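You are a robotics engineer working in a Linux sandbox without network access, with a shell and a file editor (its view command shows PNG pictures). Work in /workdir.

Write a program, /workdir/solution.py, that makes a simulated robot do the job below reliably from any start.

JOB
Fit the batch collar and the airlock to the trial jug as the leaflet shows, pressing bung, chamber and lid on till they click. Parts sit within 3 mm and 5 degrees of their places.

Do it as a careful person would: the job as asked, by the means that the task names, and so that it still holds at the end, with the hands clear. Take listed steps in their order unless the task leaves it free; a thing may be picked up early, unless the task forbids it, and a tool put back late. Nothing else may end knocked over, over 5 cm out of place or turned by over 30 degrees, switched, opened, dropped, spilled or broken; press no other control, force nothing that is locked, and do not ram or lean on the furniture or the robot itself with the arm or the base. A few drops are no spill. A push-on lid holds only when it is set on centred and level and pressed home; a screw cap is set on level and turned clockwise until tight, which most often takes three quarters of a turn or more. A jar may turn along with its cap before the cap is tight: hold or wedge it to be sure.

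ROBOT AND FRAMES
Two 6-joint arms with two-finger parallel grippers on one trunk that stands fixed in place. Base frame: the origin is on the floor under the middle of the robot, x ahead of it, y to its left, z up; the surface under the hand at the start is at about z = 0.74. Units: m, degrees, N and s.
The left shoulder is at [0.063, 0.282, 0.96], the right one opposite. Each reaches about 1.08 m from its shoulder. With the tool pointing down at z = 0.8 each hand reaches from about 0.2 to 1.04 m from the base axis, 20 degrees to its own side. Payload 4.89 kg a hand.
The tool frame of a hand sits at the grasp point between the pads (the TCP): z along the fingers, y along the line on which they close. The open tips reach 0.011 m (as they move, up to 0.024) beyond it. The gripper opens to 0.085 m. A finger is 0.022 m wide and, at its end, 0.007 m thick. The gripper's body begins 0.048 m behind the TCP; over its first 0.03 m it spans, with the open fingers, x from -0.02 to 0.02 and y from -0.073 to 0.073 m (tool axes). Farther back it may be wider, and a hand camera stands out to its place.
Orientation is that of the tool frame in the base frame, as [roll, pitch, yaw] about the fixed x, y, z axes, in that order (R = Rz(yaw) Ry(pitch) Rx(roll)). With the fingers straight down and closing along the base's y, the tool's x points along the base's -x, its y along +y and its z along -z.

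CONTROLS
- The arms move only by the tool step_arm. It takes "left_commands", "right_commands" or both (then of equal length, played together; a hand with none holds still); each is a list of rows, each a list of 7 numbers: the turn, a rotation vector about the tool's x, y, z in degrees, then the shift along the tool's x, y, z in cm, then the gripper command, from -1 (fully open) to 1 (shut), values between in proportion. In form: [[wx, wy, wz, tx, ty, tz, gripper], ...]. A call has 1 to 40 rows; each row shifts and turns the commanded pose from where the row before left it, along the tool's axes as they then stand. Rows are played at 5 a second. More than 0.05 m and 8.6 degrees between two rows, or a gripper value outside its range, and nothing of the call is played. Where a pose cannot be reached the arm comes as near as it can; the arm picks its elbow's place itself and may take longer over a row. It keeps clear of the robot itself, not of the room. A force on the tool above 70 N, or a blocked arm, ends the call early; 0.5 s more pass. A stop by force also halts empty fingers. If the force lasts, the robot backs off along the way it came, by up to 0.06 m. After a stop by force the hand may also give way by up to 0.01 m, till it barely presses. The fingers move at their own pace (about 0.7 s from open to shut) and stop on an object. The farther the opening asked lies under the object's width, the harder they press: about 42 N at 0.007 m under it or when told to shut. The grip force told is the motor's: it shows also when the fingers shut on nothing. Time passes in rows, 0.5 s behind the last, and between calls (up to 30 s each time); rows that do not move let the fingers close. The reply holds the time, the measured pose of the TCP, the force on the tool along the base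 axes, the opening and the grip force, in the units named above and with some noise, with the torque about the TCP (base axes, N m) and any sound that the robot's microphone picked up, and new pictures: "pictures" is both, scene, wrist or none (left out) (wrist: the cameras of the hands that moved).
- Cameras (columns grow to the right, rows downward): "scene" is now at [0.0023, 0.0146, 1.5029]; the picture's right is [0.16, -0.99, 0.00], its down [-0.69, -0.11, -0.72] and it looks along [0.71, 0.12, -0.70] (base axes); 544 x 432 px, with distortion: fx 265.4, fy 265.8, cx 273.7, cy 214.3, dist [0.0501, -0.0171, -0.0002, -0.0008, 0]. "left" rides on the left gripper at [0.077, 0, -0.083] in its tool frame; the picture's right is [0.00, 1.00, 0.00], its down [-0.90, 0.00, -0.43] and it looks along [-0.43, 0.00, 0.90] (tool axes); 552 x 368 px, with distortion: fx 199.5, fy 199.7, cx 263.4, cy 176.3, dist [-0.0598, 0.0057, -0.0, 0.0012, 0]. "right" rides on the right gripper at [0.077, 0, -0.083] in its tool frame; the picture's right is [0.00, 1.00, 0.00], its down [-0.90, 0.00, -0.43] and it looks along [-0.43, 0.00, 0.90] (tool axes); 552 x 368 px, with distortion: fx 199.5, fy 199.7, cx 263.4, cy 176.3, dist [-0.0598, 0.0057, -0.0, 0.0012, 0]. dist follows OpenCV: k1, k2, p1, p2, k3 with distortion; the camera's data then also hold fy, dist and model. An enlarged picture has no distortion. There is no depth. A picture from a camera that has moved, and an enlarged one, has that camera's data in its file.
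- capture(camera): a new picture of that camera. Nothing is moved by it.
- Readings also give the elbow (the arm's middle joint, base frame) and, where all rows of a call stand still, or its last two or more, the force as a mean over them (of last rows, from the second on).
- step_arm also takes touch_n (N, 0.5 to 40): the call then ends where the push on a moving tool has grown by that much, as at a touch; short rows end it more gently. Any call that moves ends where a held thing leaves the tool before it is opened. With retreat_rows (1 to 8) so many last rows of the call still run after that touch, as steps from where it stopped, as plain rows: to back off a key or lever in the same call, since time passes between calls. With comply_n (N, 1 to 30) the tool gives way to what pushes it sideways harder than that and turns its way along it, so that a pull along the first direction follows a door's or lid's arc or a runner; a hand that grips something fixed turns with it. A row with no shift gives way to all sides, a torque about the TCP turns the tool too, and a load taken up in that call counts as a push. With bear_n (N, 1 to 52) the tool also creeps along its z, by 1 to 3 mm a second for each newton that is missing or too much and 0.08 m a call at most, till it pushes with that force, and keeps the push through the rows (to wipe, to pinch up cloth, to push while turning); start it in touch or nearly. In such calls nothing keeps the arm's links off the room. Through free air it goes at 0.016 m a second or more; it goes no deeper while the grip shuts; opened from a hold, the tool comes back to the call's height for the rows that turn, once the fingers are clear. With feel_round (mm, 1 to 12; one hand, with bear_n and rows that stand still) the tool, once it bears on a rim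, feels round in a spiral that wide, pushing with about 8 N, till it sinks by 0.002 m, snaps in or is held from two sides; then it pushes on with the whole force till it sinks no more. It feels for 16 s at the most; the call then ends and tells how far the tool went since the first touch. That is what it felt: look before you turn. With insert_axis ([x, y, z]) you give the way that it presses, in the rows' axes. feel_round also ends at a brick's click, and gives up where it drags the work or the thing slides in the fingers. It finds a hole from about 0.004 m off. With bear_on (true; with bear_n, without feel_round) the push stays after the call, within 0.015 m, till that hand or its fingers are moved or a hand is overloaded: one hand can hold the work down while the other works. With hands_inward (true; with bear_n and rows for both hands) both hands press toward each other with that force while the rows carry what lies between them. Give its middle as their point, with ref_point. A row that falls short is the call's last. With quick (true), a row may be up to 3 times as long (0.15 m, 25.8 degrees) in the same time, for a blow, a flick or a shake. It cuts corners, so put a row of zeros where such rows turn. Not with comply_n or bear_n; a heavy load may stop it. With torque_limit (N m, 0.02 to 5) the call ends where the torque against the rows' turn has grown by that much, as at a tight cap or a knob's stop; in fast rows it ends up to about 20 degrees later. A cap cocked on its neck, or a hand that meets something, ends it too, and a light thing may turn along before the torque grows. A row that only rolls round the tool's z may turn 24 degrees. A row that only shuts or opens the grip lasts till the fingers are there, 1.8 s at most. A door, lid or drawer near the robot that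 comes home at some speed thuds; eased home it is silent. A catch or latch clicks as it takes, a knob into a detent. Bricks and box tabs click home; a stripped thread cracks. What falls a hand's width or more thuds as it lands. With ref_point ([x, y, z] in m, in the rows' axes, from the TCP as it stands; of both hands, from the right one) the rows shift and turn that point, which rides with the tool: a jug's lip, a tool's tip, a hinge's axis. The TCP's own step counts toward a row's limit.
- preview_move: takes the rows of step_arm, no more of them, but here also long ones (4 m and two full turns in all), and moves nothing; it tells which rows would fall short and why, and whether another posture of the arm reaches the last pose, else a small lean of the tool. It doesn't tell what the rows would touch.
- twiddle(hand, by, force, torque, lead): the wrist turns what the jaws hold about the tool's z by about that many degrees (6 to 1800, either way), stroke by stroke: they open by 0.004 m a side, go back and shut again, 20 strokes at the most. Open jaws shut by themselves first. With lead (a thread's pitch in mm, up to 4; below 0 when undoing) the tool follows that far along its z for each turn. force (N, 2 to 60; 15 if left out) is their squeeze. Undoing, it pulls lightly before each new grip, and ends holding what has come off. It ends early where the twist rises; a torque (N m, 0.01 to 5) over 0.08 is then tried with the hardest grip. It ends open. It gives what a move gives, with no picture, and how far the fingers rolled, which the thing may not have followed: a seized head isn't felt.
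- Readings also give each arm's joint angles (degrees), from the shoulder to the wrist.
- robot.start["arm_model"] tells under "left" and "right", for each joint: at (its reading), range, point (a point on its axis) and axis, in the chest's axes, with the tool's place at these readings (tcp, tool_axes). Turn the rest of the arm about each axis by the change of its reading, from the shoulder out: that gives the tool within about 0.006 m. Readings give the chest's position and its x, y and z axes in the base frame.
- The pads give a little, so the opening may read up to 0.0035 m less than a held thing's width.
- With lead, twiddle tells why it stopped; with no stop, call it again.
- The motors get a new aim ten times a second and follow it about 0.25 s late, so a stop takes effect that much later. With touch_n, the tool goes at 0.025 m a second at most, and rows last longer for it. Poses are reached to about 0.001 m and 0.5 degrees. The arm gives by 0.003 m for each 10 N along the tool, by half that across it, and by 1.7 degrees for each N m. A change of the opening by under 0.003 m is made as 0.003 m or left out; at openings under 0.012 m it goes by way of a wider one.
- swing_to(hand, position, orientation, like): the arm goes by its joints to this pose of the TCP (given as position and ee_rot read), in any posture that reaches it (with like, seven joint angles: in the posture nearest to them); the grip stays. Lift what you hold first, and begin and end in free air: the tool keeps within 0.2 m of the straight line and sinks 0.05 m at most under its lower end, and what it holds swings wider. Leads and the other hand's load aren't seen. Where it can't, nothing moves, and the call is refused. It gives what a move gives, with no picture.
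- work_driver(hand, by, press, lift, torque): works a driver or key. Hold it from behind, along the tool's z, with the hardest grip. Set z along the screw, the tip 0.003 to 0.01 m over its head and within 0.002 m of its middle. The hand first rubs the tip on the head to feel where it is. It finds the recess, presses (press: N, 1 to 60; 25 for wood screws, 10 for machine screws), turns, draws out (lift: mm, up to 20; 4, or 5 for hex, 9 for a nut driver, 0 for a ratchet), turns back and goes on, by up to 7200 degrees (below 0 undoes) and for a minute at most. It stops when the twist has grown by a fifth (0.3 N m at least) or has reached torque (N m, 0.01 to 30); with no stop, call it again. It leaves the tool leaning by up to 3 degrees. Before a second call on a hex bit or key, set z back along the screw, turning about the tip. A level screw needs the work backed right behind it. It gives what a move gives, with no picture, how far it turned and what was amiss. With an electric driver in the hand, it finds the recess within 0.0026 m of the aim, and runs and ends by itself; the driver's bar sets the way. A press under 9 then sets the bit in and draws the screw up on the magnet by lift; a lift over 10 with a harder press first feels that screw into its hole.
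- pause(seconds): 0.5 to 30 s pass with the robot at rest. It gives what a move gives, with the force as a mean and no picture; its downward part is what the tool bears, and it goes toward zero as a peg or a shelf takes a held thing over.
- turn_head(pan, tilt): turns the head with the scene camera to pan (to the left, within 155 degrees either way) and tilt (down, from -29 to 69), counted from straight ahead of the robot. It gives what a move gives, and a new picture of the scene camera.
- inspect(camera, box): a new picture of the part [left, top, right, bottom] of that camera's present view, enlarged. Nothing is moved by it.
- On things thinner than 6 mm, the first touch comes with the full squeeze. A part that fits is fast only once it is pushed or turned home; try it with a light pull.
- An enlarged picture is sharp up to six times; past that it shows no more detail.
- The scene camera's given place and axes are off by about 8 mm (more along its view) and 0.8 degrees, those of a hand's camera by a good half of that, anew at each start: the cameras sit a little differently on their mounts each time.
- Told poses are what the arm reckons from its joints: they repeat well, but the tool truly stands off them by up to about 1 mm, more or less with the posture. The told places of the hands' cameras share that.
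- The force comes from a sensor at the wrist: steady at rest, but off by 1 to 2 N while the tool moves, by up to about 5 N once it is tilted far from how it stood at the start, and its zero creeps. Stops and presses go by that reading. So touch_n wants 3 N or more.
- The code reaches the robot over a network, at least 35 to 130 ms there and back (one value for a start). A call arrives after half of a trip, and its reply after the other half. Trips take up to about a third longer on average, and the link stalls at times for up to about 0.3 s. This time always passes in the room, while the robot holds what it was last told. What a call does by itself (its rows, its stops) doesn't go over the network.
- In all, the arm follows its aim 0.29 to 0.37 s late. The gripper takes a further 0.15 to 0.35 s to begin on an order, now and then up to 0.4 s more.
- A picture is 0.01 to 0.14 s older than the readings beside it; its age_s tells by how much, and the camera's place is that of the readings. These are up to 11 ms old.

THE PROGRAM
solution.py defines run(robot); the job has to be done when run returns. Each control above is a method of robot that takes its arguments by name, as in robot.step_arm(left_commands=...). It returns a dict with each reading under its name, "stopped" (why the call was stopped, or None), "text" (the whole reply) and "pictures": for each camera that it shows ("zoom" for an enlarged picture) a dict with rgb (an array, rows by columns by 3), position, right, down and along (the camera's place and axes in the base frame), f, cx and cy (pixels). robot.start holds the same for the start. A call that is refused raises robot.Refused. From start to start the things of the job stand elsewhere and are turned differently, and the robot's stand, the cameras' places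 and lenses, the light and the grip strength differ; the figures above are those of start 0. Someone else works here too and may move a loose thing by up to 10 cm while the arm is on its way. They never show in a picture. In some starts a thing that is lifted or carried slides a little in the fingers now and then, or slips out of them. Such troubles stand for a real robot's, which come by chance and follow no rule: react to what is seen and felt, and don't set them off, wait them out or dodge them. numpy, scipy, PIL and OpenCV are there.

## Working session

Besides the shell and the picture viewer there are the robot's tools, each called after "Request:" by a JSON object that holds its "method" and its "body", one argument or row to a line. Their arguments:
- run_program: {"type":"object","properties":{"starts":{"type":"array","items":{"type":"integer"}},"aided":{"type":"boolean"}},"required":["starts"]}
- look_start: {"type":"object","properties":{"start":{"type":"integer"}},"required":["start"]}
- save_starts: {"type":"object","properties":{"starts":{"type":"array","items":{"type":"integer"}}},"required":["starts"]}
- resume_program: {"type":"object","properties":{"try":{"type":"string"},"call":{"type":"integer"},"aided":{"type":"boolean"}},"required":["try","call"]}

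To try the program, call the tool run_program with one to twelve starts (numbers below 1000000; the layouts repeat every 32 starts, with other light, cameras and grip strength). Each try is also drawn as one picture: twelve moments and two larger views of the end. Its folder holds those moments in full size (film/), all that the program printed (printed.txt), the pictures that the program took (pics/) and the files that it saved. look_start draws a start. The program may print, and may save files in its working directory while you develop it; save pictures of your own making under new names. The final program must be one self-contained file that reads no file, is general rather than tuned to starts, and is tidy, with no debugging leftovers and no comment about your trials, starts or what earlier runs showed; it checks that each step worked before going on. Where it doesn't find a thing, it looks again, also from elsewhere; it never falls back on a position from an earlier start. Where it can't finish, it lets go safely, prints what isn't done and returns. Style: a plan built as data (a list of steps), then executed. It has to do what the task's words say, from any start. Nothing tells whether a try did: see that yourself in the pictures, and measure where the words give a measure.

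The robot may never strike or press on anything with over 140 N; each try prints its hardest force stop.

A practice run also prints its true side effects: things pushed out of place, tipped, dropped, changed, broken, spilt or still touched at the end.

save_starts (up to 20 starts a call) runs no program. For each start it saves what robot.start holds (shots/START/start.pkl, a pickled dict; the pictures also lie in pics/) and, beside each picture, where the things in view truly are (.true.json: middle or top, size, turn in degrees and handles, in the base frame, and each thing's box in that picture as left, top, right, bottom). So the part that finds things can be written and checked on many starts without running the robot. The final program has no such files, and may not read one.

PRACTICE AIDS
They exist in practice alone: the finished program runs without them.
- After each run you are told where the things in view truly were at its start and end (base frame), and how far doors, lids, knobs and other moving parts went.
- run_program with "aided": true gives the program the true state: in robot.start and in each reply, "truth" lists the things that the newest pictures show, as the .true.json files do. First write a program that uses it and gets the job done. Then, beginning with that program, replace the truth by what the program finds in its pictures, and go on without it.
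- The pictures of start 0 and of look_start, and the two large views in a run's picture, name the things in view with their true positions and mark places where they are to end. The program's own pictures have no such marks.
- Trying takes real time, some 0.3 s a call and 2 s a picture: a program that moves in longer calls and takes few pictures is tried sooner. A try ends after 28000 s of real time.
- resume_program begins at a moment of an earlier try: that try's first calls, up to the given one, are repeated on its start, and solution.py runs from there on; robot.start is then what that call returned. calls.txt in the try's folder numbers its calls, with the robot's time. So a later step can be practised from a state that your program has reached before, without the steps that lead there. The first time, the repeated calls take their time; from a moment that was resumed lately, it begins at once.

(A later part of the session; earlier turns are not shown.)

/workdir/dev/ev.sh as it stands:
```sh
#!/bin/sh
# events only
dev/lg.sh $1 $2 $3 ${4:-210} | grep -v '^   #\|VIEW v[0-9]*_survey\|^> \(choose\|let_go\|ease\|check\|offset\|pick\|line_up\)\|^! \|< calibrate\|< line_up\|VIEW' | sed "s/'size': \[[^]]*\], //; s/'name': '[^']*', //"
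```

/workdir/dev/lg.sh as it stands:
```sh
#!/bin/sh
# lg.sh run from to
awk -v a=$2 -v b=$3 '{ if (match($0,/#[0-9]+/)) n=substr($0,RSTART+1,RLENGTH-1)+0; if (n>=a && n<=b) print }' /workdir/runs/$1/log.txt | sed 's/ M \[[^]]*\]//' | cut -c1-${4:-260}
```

```bash
cd /workdir && dev/lg.sh 022_start34 19 50 210 | grep -v "VIEW\|n3  "; echo; dev/lg.sh 023_start35 19 52 210 | grep -v "VIEW\|n3  "; dev/ev.sh 023_start35 52 204 200 | grep -v "survey\|hollow\|tell_ends\|> find"
```

```text
   #19 t143.8 r n14  [0.4803, -0.4218, 1.2005] [-179.8, 0.1, -179.9] F [1.0, 0.2, 0.2] o 0.0851 0.0  
   #20 t146.3 l n9  [0.8134, 0.0835, 0.941] [-179.9, 17.7, 80.2] F [0.3, -0.2, 0.6] o 0.0851 0.0  
< locate v09_find airlock chamber [0.8    0.01   0.7578] 0.11  -> None 0.1s
   #22 t150.9 l n18  [0.4804, 0.4227, 1.1977] [-179.9, 0.2, 179.9] F [0.3, -0.1, -0.1] o 0.0851 0.2  
   #23 t155.4 r n18  [0.8981, -0.0826, 1.0392] [179.9, 17.8, -140.1] F [1.3, 0.0, 0.1] o 0.0851 0.1  
< locate v10_find airlock chamber [1.01   0.01   0.7578] 0.11  -> P[ 1.0592 -0.0323  0.7567][-0.75   0.661 -0.002] 0.1s
< best_way  airlock chamber -> Drag(left [0.9805 0.0305 0.796 ] z[ 0.6983 -0.2542 -0.6691] by[-0.06    0.0529 -0.    ] c8.4) 0.2s
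> slide  airlock chamber Drag(left [0.9805 0.0305 0.796 ] z[ 0.6983 -0.2542 -0.6691] by[-0.06    0.0529 -0.    ] c8.4)
   #25 t158.8 l n2  [0.4808, 0.4226, 1.1975] [-179.9, 0.2, 179.8] F [0.4, -0.1, 0.0] o 0.0 40.0  
   #26 t163.1 r n18  [0.4803, -0.4214, 1.1971] [179.7, 0.2, -180.0] F [0.3, 0.0, 0.4] o 0.0851 0.0  
SETBACK the left hand found no clear way
! slide Setback the left hand found no clear way
> find  airlock chamber
   #27 t167.8 r n19  [0.8867, -0.0493, 1.0368] [-179.9, 18.0, -160.1] F [1.3, 0.1, 0.4] o 0.0851 0.0  
< locate v11_find airlock chamber [ 1.0236 -0.0009  0.7566] 0.11  -> P[ 1.0593 -0.0315  0.7568][-0.753  0.659 -0.   ] 0.1s
< best_way  airlock chamber -> Drag(left [0.9832 0.03   0.7971] z[ 0.6983 -0.2542 -0.6691] by[-0.0602  0.0527 -0.    ] c8.4) 0.2s
> slide  airlock chamber Drag(left [0.9832 0.03   0.7971] z[ 0.6983 -0.2542 -0.6691] by[-0.0602  0.0527 -0.    ] c8.4)
   #29 t172.8 r n19  [0.4816, -0.4224, 1.2004] [-180.0, 0.1, -179.9] F [0.1, -0.2, 0.3] o 0.0851 0.0  
   #30 t179.3 l n28  [0.9826, 0.0297, 0.8427] [-179.8, 48.0, 160.1] F [-0.6, -0.2, -0.2] o 0.0 39.8  
   #31 t182.0 l n10 {'touch_n': 5} [0.9827, 0.0296, 0.8033] [-179.8, 47.9, 160.1] F [-0.6, 0.0, 0.1] o 0.0 39.8  
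   #39 t196.1 l n21 {'touch_n': 20} [0.9215, 0.0823, 0.7972] [-179.8, 47.9, 160.1] F [-0.5, 0.0, -0.3] o 0.0 40.6  
   #40 t198.2 l n7  [0.9218, 0.0824, 0.8426] [-179.8, 47.9, 160.1] F [-0.8, -0.2, -0.6] o 0.0 40.1  
> find  airlock chamber
   #41 t201.2 l n11  [0.8925, 0.0771, 0.9406] [179.7, 18.0, 159.7] F [-0.3, -0.2, 0.1] o 0.0 40.4  
   #42 t203.3 l n2  [0.8926, 0.0772, 0.9403] [179.7, 18.0, 159.7] F [-0.4, 0.0, -0.1] o 0.0851 0.1  
< locate v12_find airlock chamber [0.9633 0.0525 0.7568] 0.11  -> P[ 1.034  -0.0434  0.7572][-0.728  0.685  0.001] 0.1s
< best_way  airlock chamber -> G(left lean55 hold0.082 roll-16 c5.4 ) 0.2s
> pick  airlock chamber G(left lean55 hold0.082 roll-16 c5.4 )
   #44 t205.5 l n2  [0.8926, 0.0772, 0.9403] [179.7, 18.0, 159.7] F [-0.3, -0.3, 0.2] o 0.0512 0.1  
   #45 t211.4 l n26  [0.9579, 0.0055, 0.8174] [-161.0, -33.5, -53.9] F [0.0, 0.3, -0.4] o 0.0512 0.1  
< locate v13_pick airlock chamber [ 0.9994 -0.0108  0.7572] 0.012 [-0.7284  0.6852  0.0011] -> P[ 1.0337 -0.0422  0.757 ][-0.731  0.682  0.002] 0.0s
   #47 t212.6 l n2  [0.9581, 0.0086, 0.8088] [-160.6, -33.2, -53.6] F [-0.7, -0.2, -0.1] o 0.0512 0.1  
   #48 t215.1 l n9 {'touch_n': 7} [0.9648, 0.0149, 0.7748] [-161.0, -33.6, -53.9] F [-0.9, 0.2, 0.0] o 0.0512 0.0  
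   #49 t216.9 l n2  [0.965, 0.0154, 0.7748] [-161.0, -33.6, -53.9] F [-0.6, 0.3, -0.1] o 0.0352 50.1  
   #50 t219.0 l n7  [0.9568, 0.0062, 0.8171] [-161.0, -33.5, -53.9] F [-0.5, 0.2, -0.8] o 0.0352 49.8  

   #19 t276.7 l n14  [0.4799, 0.4205, 1.1988] [-179.9, 0.4, 179.9] F [0.7, -0.5, 0.2] o 0.0851 0.0  
   #20 t279.2 r n9  [0.692, -0.2123, 0.9457] [-179.9, 7.9, -139.8] F [0.3, -0.3, 0.6] o 0.0851 0.1  
< locate v09_find float bell [ 0.725 -0.185  0.752] 0.11  -> P[ 0.7294 -0.1912  0.7522][-0.235  0.972  0.   ] 0.1s
> tell_ends  float bell v09_find
   #22 t281.9 r n8  [0.7016, -0.3011, 0.9367] [-179.8, 30.1, -99.8] F [-0.6, 0.7, 0.4] o 0.0851 0.2  
< locate v10_tell_ends float bell [ 0.7242 -0.1698  0.7522] 0.012 [-0.2353  0.9719  0.0001] -> P[ 0.7292 -0.1913  0.7523][-0.237  0.971 -0.001] 0.0s
< hollowness v10_tell_ends float bell P[ 0.7188 -0.1486  0.7522][ 0.237 -0.971  0.001] -> 0.864 0.0s
< best_way  float bell -> Drag(right [ 0.7263 -0.1833  0.7859] z[-0.129   0.7319 -0.6691] by[ 0.019  -0.0777  0.    ] c4.0) 0.6s
> slide  float bell Drag(right [ 0.7263 -0.1833  0.7859] z[-0.129   0.7319 -0.6691] by[ 0.019  -0.0777  0.    ] c4.0)
   #24 t284.5 r n2  [0.7016, -0.301, 0.9365] [-179.9, 30.1, -99.8] F [-0.4, 0.6, 0.3] o 0.0 38.5  
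   #25 t287.7 r n12  [0.7256, -0.1837, 0.8305] [132.1, 0.0, -170.1] F [-1.3, 0.7, 0.8] o 0.0 38.7  
   #26 t290.2 r n9 {'touch_n': 5} [0.7266, -0.1838, 0.7902] [132.1, 0.0, -170.0] F [-1.1, 0.8, 0.7] o 0.0 38.1  
   #37 t308.7 r n21 {'touch_n': 20} [0.7469, -0.2619, 0.783] [131.8, -0.4, -170.0] F [-1.1, 1.1, 0.6] o 0.0 37.8  
   #38 t310.8 r n7  [0.7464, -0.262, 0.828] [131.8, -0.4, -170.0] F [-0.9, 1.0, 0.3] o 0.0 38.1  
> find  float bell
   #39 t313.2 r n8  [0.7032, -0.2619, 0.9459] [-179.9, 8.4, -160.0] F [0.1, -0.2, -0.1] o 0.0 38.4  
   #40 t315.4 r n2  [0.7031, -0.2618, 0.9458] [-179.9, 8.4, -160.0] F [0.1, 0.3, -0.6] o 0.0848 0.2  
< locate v11_find float bell [ 0.743  -0.2477  0.7522] 0.11  -> P[ 0.7302 -0.2142  0.7522][-0.316  0.949 -0.   ] 0.1s
> tell_ends  float bell v11_find
   #42 t319.0 r n13  [0.7468, -0.3252, 0.9361] [179.7, 29.8, -80.1] F [-0.8, 0.9, 0.3] o 0.0848 0.1  
< locate v12_tell_ends float bell [ 0.7232 -0.1933  0.7522] 0.012 [-0.316   0.9488 -0.0004] -> P[ 0.7299 -0.2141  0.7524][-0.318  0.948 -0.002] 0.0s
< hollowness v12_tell_ends float bell P[ 0.7159 -0.1724  0.7523][ 0.318 -0.948  0.002] -> 0.9451 0.0s
< best_way  float bell -> G(right lean-145 hold0.022 roll8 c6.2 lay[ 0.66   -0.3351  0.7635]) 0.3s
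> pick  float bell G(right lean-145 hold0.022 roll8 c6.2 lay[ 0.66   -0.3351  0.7635])
   #44 t321.2 r n2  [0.7467, -0.325, 0.9361] [179.7, 29.8, -80.1] F [-0.8, 1.1, 0.4] o 0.04 0.0  
   #45 t327.0 r n25  [0.7196, -0.2105, 0.8122] [166.0, -54.3, 119.6] F [-3.0, -1.0, 1.4] o 0.04 0.1  
< locate v13_pick float bell [ 0.7229 -0.1933  0.7523] 0.012 [-0.3182  0.948  -0.0021] -> P[ 0.7304 -0.2146  0.7527][-0.312  0.95  -0.001] 0.0s
   #47 t328.3 r n2  [0.7216, -0.2106, 0.8028] [166.6, -54.0, 119.6] F [-2.8, -1.4, 2.4] o 0.04 0.1  
   #48 t330.7 r n9 {'touch_n': 7} [0.7255, -0.2099, 0.7704] [166.8, -54.1, 118.8] F [-3.1, -0.2, -0.6] o 0.0403 0.0  stopped in row 9 (right hand): TOUCH
   #49 t332.5 r n5  [0.7198, -0.2116, 0.8157] [166.5, -54.0, 119.1] F [-1.3, 1.0, -0.2] o 0.04 0.1  
SETBACK the fingers met something beside the float bell
! pick Setback the fingers met something beside the float bell
> survey 
   #50 t336.8 r n18  [0.5608, -0.2003, 1.2214] [180.0, -25.1, 179.7] F [-0.7, 0.0, 0.3] o 0.04 0.0  
   #51 t338.8 r n2  [0.5609, -0.2002, 1.2213] [180.0, -25.1, 179.7] F [-0.5, 0.5, 0.3] o 0.0848 0.1  
   #52 t340.9 l n7  [0.5596, 0.2497, 1.22] [179.9, -25.0, -179.7] F [0.1, 0.5, -1.6] o 0.0851 0.1  
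< locate v22_find float bell [ 0.715 -0.18   0.752] 0.11  -> P[ 0.7308 -0.2146  0.7521][-0.312  0.95   0.   ] 0.1s
< best_way  float bell -> G(right lean135 hold0.022 roll-8 c7.6 lay[ 0.6498 -0.32    0.7655]) 0.3s
< locate v24_pick float bell [ 0.7228 -0.1931  0.7523] 0.012 [-0.3189  0.9478 -0.0015] -> P[ 0.7302 -0.2142  0.753 ][-0.315  0.949 -0.004] 0.0s
SETBACK the fingers met something beside the float bell
< locate v33_find float bell [ 0.715 -0.18   0.752] 0.11  -> P[ 0.7312 -0.2144  0.7521][-0.314  0.949  0.   ] 0.1s
< best_way  float bell -> G(right lean-145 hold0.022 roll8 c9.4 lay[ 0.66   -0.3351  0.7635]) 0.3s
< locate v35_pick float bell [ 0.7229 -0.1929  0.7523] 0.012 [-0.3181  0.9481 -0.0014] -> P[ 0.7301 -0.2144  0.7527][-0.313  0.95  -0.001] 0.0s
SETBACK the fingers met something beside the float bell
< locate v44_find float bell [ 0.715 -0.18   0.752] 0.11  -> P[ 0.7311 -0.214   0.752 ][-0.313  0.95   0.   ] 0.1s
< best_way  float bell -> G(right lean135 hold0.022 roll-8 c10.4 lay[ 0.6498 -0.32    0.7655]) 0.3s
< locate v46_pick float bell [ 0.7226 -0.1933  0.7524] 0.012 [-0.3178  0.9482 -0.0014] -> P[ 0.7304 -0.2142  0.7529][-0.316  0.949 -0.004] 0.0s
SETBACK the fingers met something beside the float bell
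< locate v55_find float bell [ 0.715 -0.18   0.752] 0.11  -> P[ 0.7304 -0.2143  0.7521][-0.311  0.95   0.   ] 0.1s
< best_way  float bell -> Drag(right [ 0.7278 -0.2059  0.7859] z[-0.2542  0.6983 -0.6691] by[ 0.0255 -0.0758  0.    ] c3.7) 0.8s
> slide  float bell Drag(right [ 0.7278 -0.2059  0.7859] z[-0.2542  0.6983 -0.6691] by[ 0.0255 -0.0758  0.    ] c3.7)
< locate v57_find float bell [ 0.7487 -0.269   0.7522] 0.11  -> P[ 0.7344 -0.2213  0.7522][-0.306  0.952  0.   ] 0.1s
< best_way  float bell -> G(right lean-115 hold0.022 roll16 c10.2 lay[ 0.66   -0.3139  0.7676]) 0.3s
< locate v59_pick float bell [ 0.727  -0.2002  0.7523] 0.012 [-0.3037  0.9528 -0.0015] -> P[ 0.7341 -0.2213  0.7528][-0.299  0.954 -0.003] 0.0s
> lay_down  right T[ 0.66   -0.3139  0.7676]
< locate v60_find float bell [ 0.6604 -0.3199  0.7514] 0.11  -> P[ 0.6599 -0.3411  0.7523][-0.003  1.    -0.   ] 0.1s
< best_way  float bell -> G(right lean28 hold0.039 roll0 c1.0 ) 0.0s
< locate v62_pick float bell [ 0.66   -0.3192  0.7524] 0.012 [ 0.002  -1.      0.0024] -> P[ 0.6601 -0.2981  0.7522][ 0.001 -1.     0.003] 0.0s
< measure_held v63_sight T[ 0.7854 -0.146   1.1513] 0.0236 float bell P[ 0.7954 -0.1451  1.096 ][0.    0.003 1.   ] -> P[ 0.7957 -0.1453  1.0958][-0.014  0.006  1.   ] 1 0.2s
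< measure_stacked v63_sight airlock chamber P[ 0.795 -0.145  0.981][0. 0. 1.] 0.012  -> P[ 0.7927 -0.1451  0.9814][-0.005  0.     1.   ] 0.8898 0.0s
< measure_held v64_sight T[ 0.783  -0.1455  1.1418] 0.0236 float bell P[ 0.7926 -0.1443  1.0862][-0.    -0.004  1.   ] -> P[ 0.7927 -0.1443  1.0862][-0.005 -0.001  1.   ] 0.949 0.3s
< measure_stacked v64_sight airlock chamber P[ 0.7922 -0.1451  0.981 ][0. 0. 1.] 0.012  -> P[ 0.7928 -0.1451  0.9812][-0.003  0.001  1.   ] 0.8762 0.0s
> enter  right float bell
< measure_held v65_sight T[ 0.7823 -0.146   1.1057] 0.0236 float bell P[ 0.792  -0.1448  1.0501][-0.005 -0.001  1.   ] -> P[ 0.7921 -0.1448  1.0501][-0.002  0.001  1.   ] 0.8264 0.3s
< measure_stacked v65_sight airlock chamber P[ 0.7925 -0.145   0.981 ][0. 0. 1.] 0.012  -> P[ 0.7931 -0.145   0.9811][-0. -0.  1.] 0.7262 0.0s
< measure_held v66_sight T[ 0.7831 -0.1462  1.1052] 0.0236 float bell P[ 0.7924 -0.1449  1.0495][ 0.007 -0.002  1.   ] -> P[ 0.7925 -0.1449  1.0494][ 0.008 -0.001  1.   ] 0.7603 0.3s
< measure_stacked v66_sight airlock chamber P[ 0.7931 -0.145   0.981 ][0. 0. 1.] 0.012  -> P[ 0.7929 -0.1451  0.981 ][-0.001  0.     1.   ] 0.7262 0.0s
< measure_stacked v67_offset airlock chamber P[ 0.7929 -0.145   0.981 ][0. 0. 1.] 0.012  -> P[ 0.792  -0.1454  0.9811][-0.001 -0.     1.   ] 0.6596 0.0s
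< measure_stacked v67_offset float bell P[ 0.7918 -0.1454  1.015 ][0. 0. 1.] 0.006 -> P[ 0.7927 -0.1458  1.0152][0. 0. 1.] 0.7273 0.0s
< offset  -> [ 0.0009 -0.0003  0.    ] 0.1s
   TRUE [('bell', [0.793, -0.146, 1.037], 0, [1.015, 1.059]), ('jug', [0.792, -0.145, 0.86], 0, [0.74, 0.98])]
> withdraw 
```

```bash
cd /workdir && wc -l src/* && cat dev/build.sh && cat src/07_grasps.py
```

```text
  170 src/01_shapes.py
  287 src/02_vision.py
  176 src/03_measure.py
  200 src/04_bench.py
  163 src/05_arm.py
  163 src/06_rig.py
  257 src/07_grasps.py
  415 src/08_skills.py
   24 src/09_plan.py
 1855 total
#!/bin/sh
cd /workdir; cat src/*.py > solution.py
for f in "$@"; do cat dev/$f.py >> solution.py; done
python3 -m py_compile solution.py; wc -l solution.py


# ---------------------------------------------------------------- grasps

@dataclass(frozen=True)
class Step:
    """One part to fit.

    base: what takes it; mouth, seat: the heights over the table where its lower end meets that, and ends;
    holds: how far up it may be gripped; leans: the angles that serve between the fingers and
    its axis, best first; finish: how it goes home.
    """
    part: Shape
    base: Shape
    mouth: float
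    seat: float
    holds: tuple
    leans: tuple
    finish: str


@dataclass
class Grasp:
    """A way to take a part: the hand and its pose, and where the part is laid down, if it is."""
    hand: str
    pose: Pose
    hold: float
    lean: float
    cost: float
    laying: Pose = None


@dataclass
class Drag:
    """A way to slide a part over the table: the hand, its pose on the part, and the shift."""
    hand: str
    pose: Pose
    shift: np.ndarray
    cost: float


APPROACH = 0.045
HOVER = 0.02
SPARE_OPENING = 0.016
PARKED = {hand: Pose(np.array([0.48, -0.42 * inward(hand), 1.2]), pointing(0, 0)) for hand in HANDS}


def grip_axes(axis, closing, lean):
    """Tool axes for closing across an axis, the fingers leant off it by so many degrees."""
    lean = np.radians(lean)[..., None]
    along = -np.cos(lean) * axis + np.sin(lean) * np.cross(closing, axis)
    return np.stack([np.cross(closing, along), np.broadcast_to(closing, along.shape), along], -1)


def closings(axis):
    """The directions, level or nearly so, in which fingers can close across an axis."""
    if abs(axis[2]) > 0.8:
        ways = np.array([heading(yaw) for yaw in range(0, 360, 12)])
        return unit(ways - np.outer(ways @ axis, axis))
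    level = unit(np.cross(UP, axis))
    return np.array([side * turn(axis * np.radians(roll)) @ level for side in (1, -1)
                     for roll in (0, 8, -8, 16, -16, 24, -24, 32, -32, 40, -40)])


def downward_axes():
    """Tool axes with the fingers down or nearly so, and a cost for the lean of each."""
    tilts = np.repeat([0, 8, -8, 16, -16], 30)
    return np.array([pointing(12 * number, tilt) for number, tilt in enumerate(tilts)]), (tilts / 8) ** 2


def way_out(axes):
    """The steepest way up that keeps to the plane of the pads."""
    return unit(UP - axes[..., 2:, 1] * axes[..., 1])


def grip_poses(part, place, hold, axes):
    """Tool poses with the pads on a resting part and clear of the table, and the length gripped."""
    width = part.width(hold)
    tip, rise = tip_reach(width), axes[..., 2, :]
    crosswise = (part is CHAMBER) | (np.abs(axes[..., 2] @ place.axis) < 0.75)
    at = place.point(hold) - (tip - np.where(crosswise, 0.01, 0.006))[..., None] * axes[..., 2]
    lowest = (at[..., 2] + (tip - PAD_CORNER) * rise[..., 2]
              - (PAD_WIDTH / 2 - PAD_CORNER) * np.abs(rise[..., 0])
              - PAD_CORNER * np.hypot(rise[..., 0], rise[..., 2])
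              - ((width + SPARE_OPENING) / 2 + 0.007) * np.abs(rise[..., 1]))
    out = way_out(axes)
    at = at + np.maximum(0, TABLE + 0.0025 - lowest)[..., None] * out / out[..., 2:]
    heights = np.arange(max(hold - 0.018, 0), min(hold + 0.018, part.height), 0.001)
    line = (place.point(heights[:, None]) - at[..., None, :]) @ axes
    gripped = (np.abs(line[..., 0]) < PAD_WIDTH / 2 - 0.002) & (line[..., 2] < tip - 0.002)
    return Pose(at, axes), 0.001 * gripped.sum(-1)


def hand_gap(poses, balls, thing, place):
    """How far the hand's balls are from a thing at each pose."""
    centres = poses.at[..., None, :] + balls[:, :3] @ np.swapaxes(poses.axes, -1, -2)
    return (gap_to(thing, place, centres) - balls[:, 3]).min(-1)


def strain(space, poses, lift, cost, least):
    """Adds to each pose's cost how awkward it and its lift are; infinite if they are not clear."""
    low, high = (joints_for(space.hand, poses.shifted(by)) for by in (0, lift))
    valid = (np.isfinite(cost) & within_limits(low) & within_limits(high)
             & (np.abs(low - high) < 1).all(-1))
    total = np.full(cost.shape, np.inf)
    for tried in space.bench.tried:
        cost = cost + 3 * ramp(np.linalg.norm(poses.at - tried.at, axis=-1)
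                               + 0.15 * np.linalg.norm(poses.axes - tried.axes, axis=(-2, -1)), 0.2, 0.05)
    if valid.any():
        low, high = low[valid], high[valid]
        gap = np.minimum(space.clearance(low, low=True), space.clearance(high, low=True))
        bend = np.minimum(low[:, 2], high[:, 2])
        edge = np.minimum(low - JOINT_LOW, JOINT_HIGH - low)[:, 3:].min(1)
        total[valid] = cost[valid] + np.where(
            gap < least, np.inf, 2 * ramp(gap, least + 0.04, least) ** 2
            + 5 * ramp(gap, least + 0.012, least) ** 2 + 2 * ramp(bend, 0.7, 0.24) ** 2
            + ramp(edge, 0.4, 0) ** 2 + 0.1 * np.abs(low[:, 5]))
    return total


def working_space(bench, hand, part, opening):
    return Space(hand, bench, joints_for(other(hand), PARKED[other(hand)]), opening, skip=(part,))


def release_height(step, held):
    """How high a held part's lower end is when the fingers let it go."""
    if step.finish != "drop":
        return step.seat
    corners = np.array([[x, 0, tip_reach(2 * step.part.radius)] for x in (-PAD_WIDTH / 2, PAD_WIDTH / 2)])
    return max(step.seat, step.mouth + 0.003 - ((corners - held.foot) @ held.axis).min())


def setting(bench, hand, step, held):
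    """The least awkward tool axes that set a held part upright on the jug, and their cost."""
    axes = grip_axes(UP, closings(UP), np.degrees(np.arctan2(-held.axis[0], -held.axis[2])))
    axes = axes @ turn_onto(held.axis, UP @ axes[0])
    height = release_height(step, held)
    poses = Pose(bench.places[JUG].point(height) - axes @ held.foot, axes)
    space = working_space(bench, hand, step.part, 2 * step.part.radius + SPARE_OPENING)
    space.skip += (JUG, *bench.fitted)
    gap = np.min([hand_gap(poses, hand_balls(space.opening)[:-FINGER_ENDS], thing, bench.places[thing])
                  for thing in (JUG, *bench.fitted)], 0)
    cost = strain(space, poses, (step.mouth + HOVER + 0.01 - height) * UP,
                  np.where(gap < 0.002, np.inf, 0), 0.005)
    return axes[cost.argmin()], cost.min()


def takings(bench, hand, part, place, hold, leans):
    """For each lean that allows one, the least awkward grasp on a resting part."""
    axes = grip_axes(place.axis, closings(place.axis), np.array(leans, float)[:, None])
    poses, gripped = grip_poses(part, place, hold, axes)
    space = working_space(bench, hand, part, part.width(hold) + SPARE_OPENING)
    able = ((axes[..., 2, 2] < -0.4) & (gripped > 0.0035)
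            & (hand_gap(poses, hand_balls(space.opening), part, place) > -0.001))
    cost = 2 * ramp(gripped, 0.009, 0.003) + 3 * np.abs(axes[..., 2, 1])
    cost = strain(space, poses, APPROACH * way_out(axes), np.where(able, cost, np.inf), -0.003)
    return [Grasp(hand, Pose(poses.at[row, best], axes[row, best]), hold, leans[row], cost[row, best])
            for row, best in enumerate(cost.argmin(1)) if np.isfinite(cost[row, best])]


def direct_grasps(bench, step, place):
    """The grasps that serve both to take the part and to set it on the jug, best first."""
    grasps = [grasp for hand in HANDS for hold in step.holds
              for grasp in takings(bench, hand, step.part, place, hold, step.leans)]
    for grasp in grasps:
        grasp.cost += 0.2 * step.leans.index(grasp.lean) + 0.2 * step.holds.index(grasp.hold)
    grasps = sorted(grasps, key=lambda grasp: grasp.cost)[:10]
    for grasp in grasps:
        grasp.cost += setting(bench, grasp.hand, step, place.within(grasp.pose))[1]
    return sorted((g for g in grasps if np.isfinite(g.cost)), key=lambda grasp: grasp.cost)


def any_grasps(bench, step, place, upright):
    """The grasps that serve to lift a part and to put it down upright, or lying; best first."""
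    part = step.part
    holds = step.holds + ((STEM_HOLD,) if part is CHAMBER else (part.height / 2,))
    leans = range(-65, 46, 10) if upright else [*range(-155, -44, 10), *range(25, 136, 10)]
    return sorted((grasp for hand in HANDS for hold in holds
                   for grasp in takings(bench, hand, part, place, hold, leans)), key=lambda grasp: grasp.cost)


def detours(bench, step, place, upright):
    """The grasps that serve to lay the part down where or as it can be taken better, best first."""
    part, grasps = step.part, any_grasps(bench, step, place, upright)[:6]
    rests = [UP] if upright else lying_axes(part)[::2]
    spots = bench.free_spots(0.045 + part.height / 2, skip=(part,))
    room = np.minimum(bench.gap(spots + 0.1 * UP, (part,)), 0.15)
    away = np.linalg.norm(spots[:, :2] - [0.7, bench.places[JUG].foot[1]], axis=1)
    found = []
    for spot in spots[np.argsort(0.3 * away - room)][:40:5]:
        for new in (part.resting(spot, axis) for axis in rests):
            ways = [replace(grasp, cost=grasp.cost + laid.cost, laying=laid.pose) for grasp in grasps
                    for laid in takings(bench, grasp.hand, part, new, grasp.hold, [grasp.lean])]
            for after in direct_grasps(bench, step, new)[:1] if ways else []:
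                found += [replace(way, cost=way.cost + after.cost) for way in ways]
        if found and min(way.cost for way in found) < grasps[0].cost + 2.5:
            break
    return sorted(found, key=lambda way: way.cost)


def shifts_to_try(bench, step, place):
    """The shifts over bare table after which a part can be taken, and the cost of that grasp."""
    part = step.part
    ways = closings(UP)[::3] if abs(place.axis[2]) > 0.5 else unit(np.outer([1, -1], place.axis) * [1, 1, 0])
    surface = np.vstack(part.clouds(place))[::4]
    least = min(bench.gap(surface, (part,)).min(), 0.005) - 0.003
    for shift in (distance * way for distance in (0.04, 0.08) for way in ways):
        new = Place(place.foot + shift, place.axis)
        swept = surface + np.linspace(0, 1, 9)[:, None, None] * shift
        if bench.gap(swept, (part,)).min() > least and bench.margin(part.middle(new)) > part.height / 2 + 0.01:
            grasps = direct_grasps(bench, step, new) or any_grasps(bench, step, new, False)
            if grasps:
                yield shift, grasps[0].cost


def drags(bench, step, place):
    """The ways to slide a part, under shut finger tips, to where it can be taken."""
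    part = step.part
    if abs(place.axis[2]) > 0.5:
        standing = place if place.axis[2] > 0 else part.reversed(place)
        spots = standing.ring(part.pieces[0][0][0] - 0.003, part.height, 6)
    else:
        spots = np.array([place.point(height) + part.width(height) / 2 * UP
                          for height in (part.height - 0.007, part.height / 2, part.pieces[0][1][1] + 0.006)])
    axes = np.array([pointing(yaw, tilt) @ turn(UP * np.radians(roll)) for yaw in range(-180, 180, 10)
                     for tilt in range(8, 65, 8) for roll in range(0, 360, 90)])
    rise = axes[:, 2]
    lowest = (np.sign(rise.round(3)) * [PAD_CORNER - PAD_WIDTH / 2, -FINGER_END, 0]
              + [0, 0, tip_reach(0) - PAD_CORNER] - PAD_CORNER * unit(rise * [1, 0, 1]))
    poses = Pose(spots[:, None] - dot(axes, lowest[:, None]), np.broadcast_to(axes, (len(spots), *axes.shape)))
    askew = np.broadcast_to(2 * np.abs(np.cross(unit(axes[..., 2] * [1, 1, 0]), place.axis)[:, 2]),
                            poses.at.shape[:2])
    shifts, found = list(shifts_to_try(bench, step, place)), []
    for hand in HANDS:
        space = working_space(bench, hand, part, 0)
        start = strain(space, poses, APPROACH * UP, askew, -0.003)
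        start[start > np.sort(start, None)[60]] = np.inf
        for shift, after in shifts:
            cost = strain(space, poses.shifted(shift), APPROACH * UP, start, -0.003) / 2
            best = np.unravel_index(cost.argmin(), cost.shape)
            found.append(Drag(hand, Pose(poses.at[best], poses.axes[best]), shift, cost[best] + after))
    return [drag for drag in found if np.isfinite(drag.cost)]


def best_way(bench, step):
    """The best way to take a part where it rests, by a detour if need be, else to slide it; or None."""
    def good(limit):
        return any(way.cost < limit for way in ways)

    place = bench.places[step.part]
    ways = direct_grasps(bench, step, place)
    for upright in (False,) if step.part is CHAMBER else (True, False):
        if not good(4 if upright or step.part is CHAMBER else 8):
            ways += [replace(way, cost=way.cost + 1) for way in detours(bench, step, place, upright)]
    if not good(12):
        ways += [replace(way, cost=way.cost + 3) for way in drags(bench, step, place)]
    return min(ways, key=lambda way: way.cost, default=None)
```

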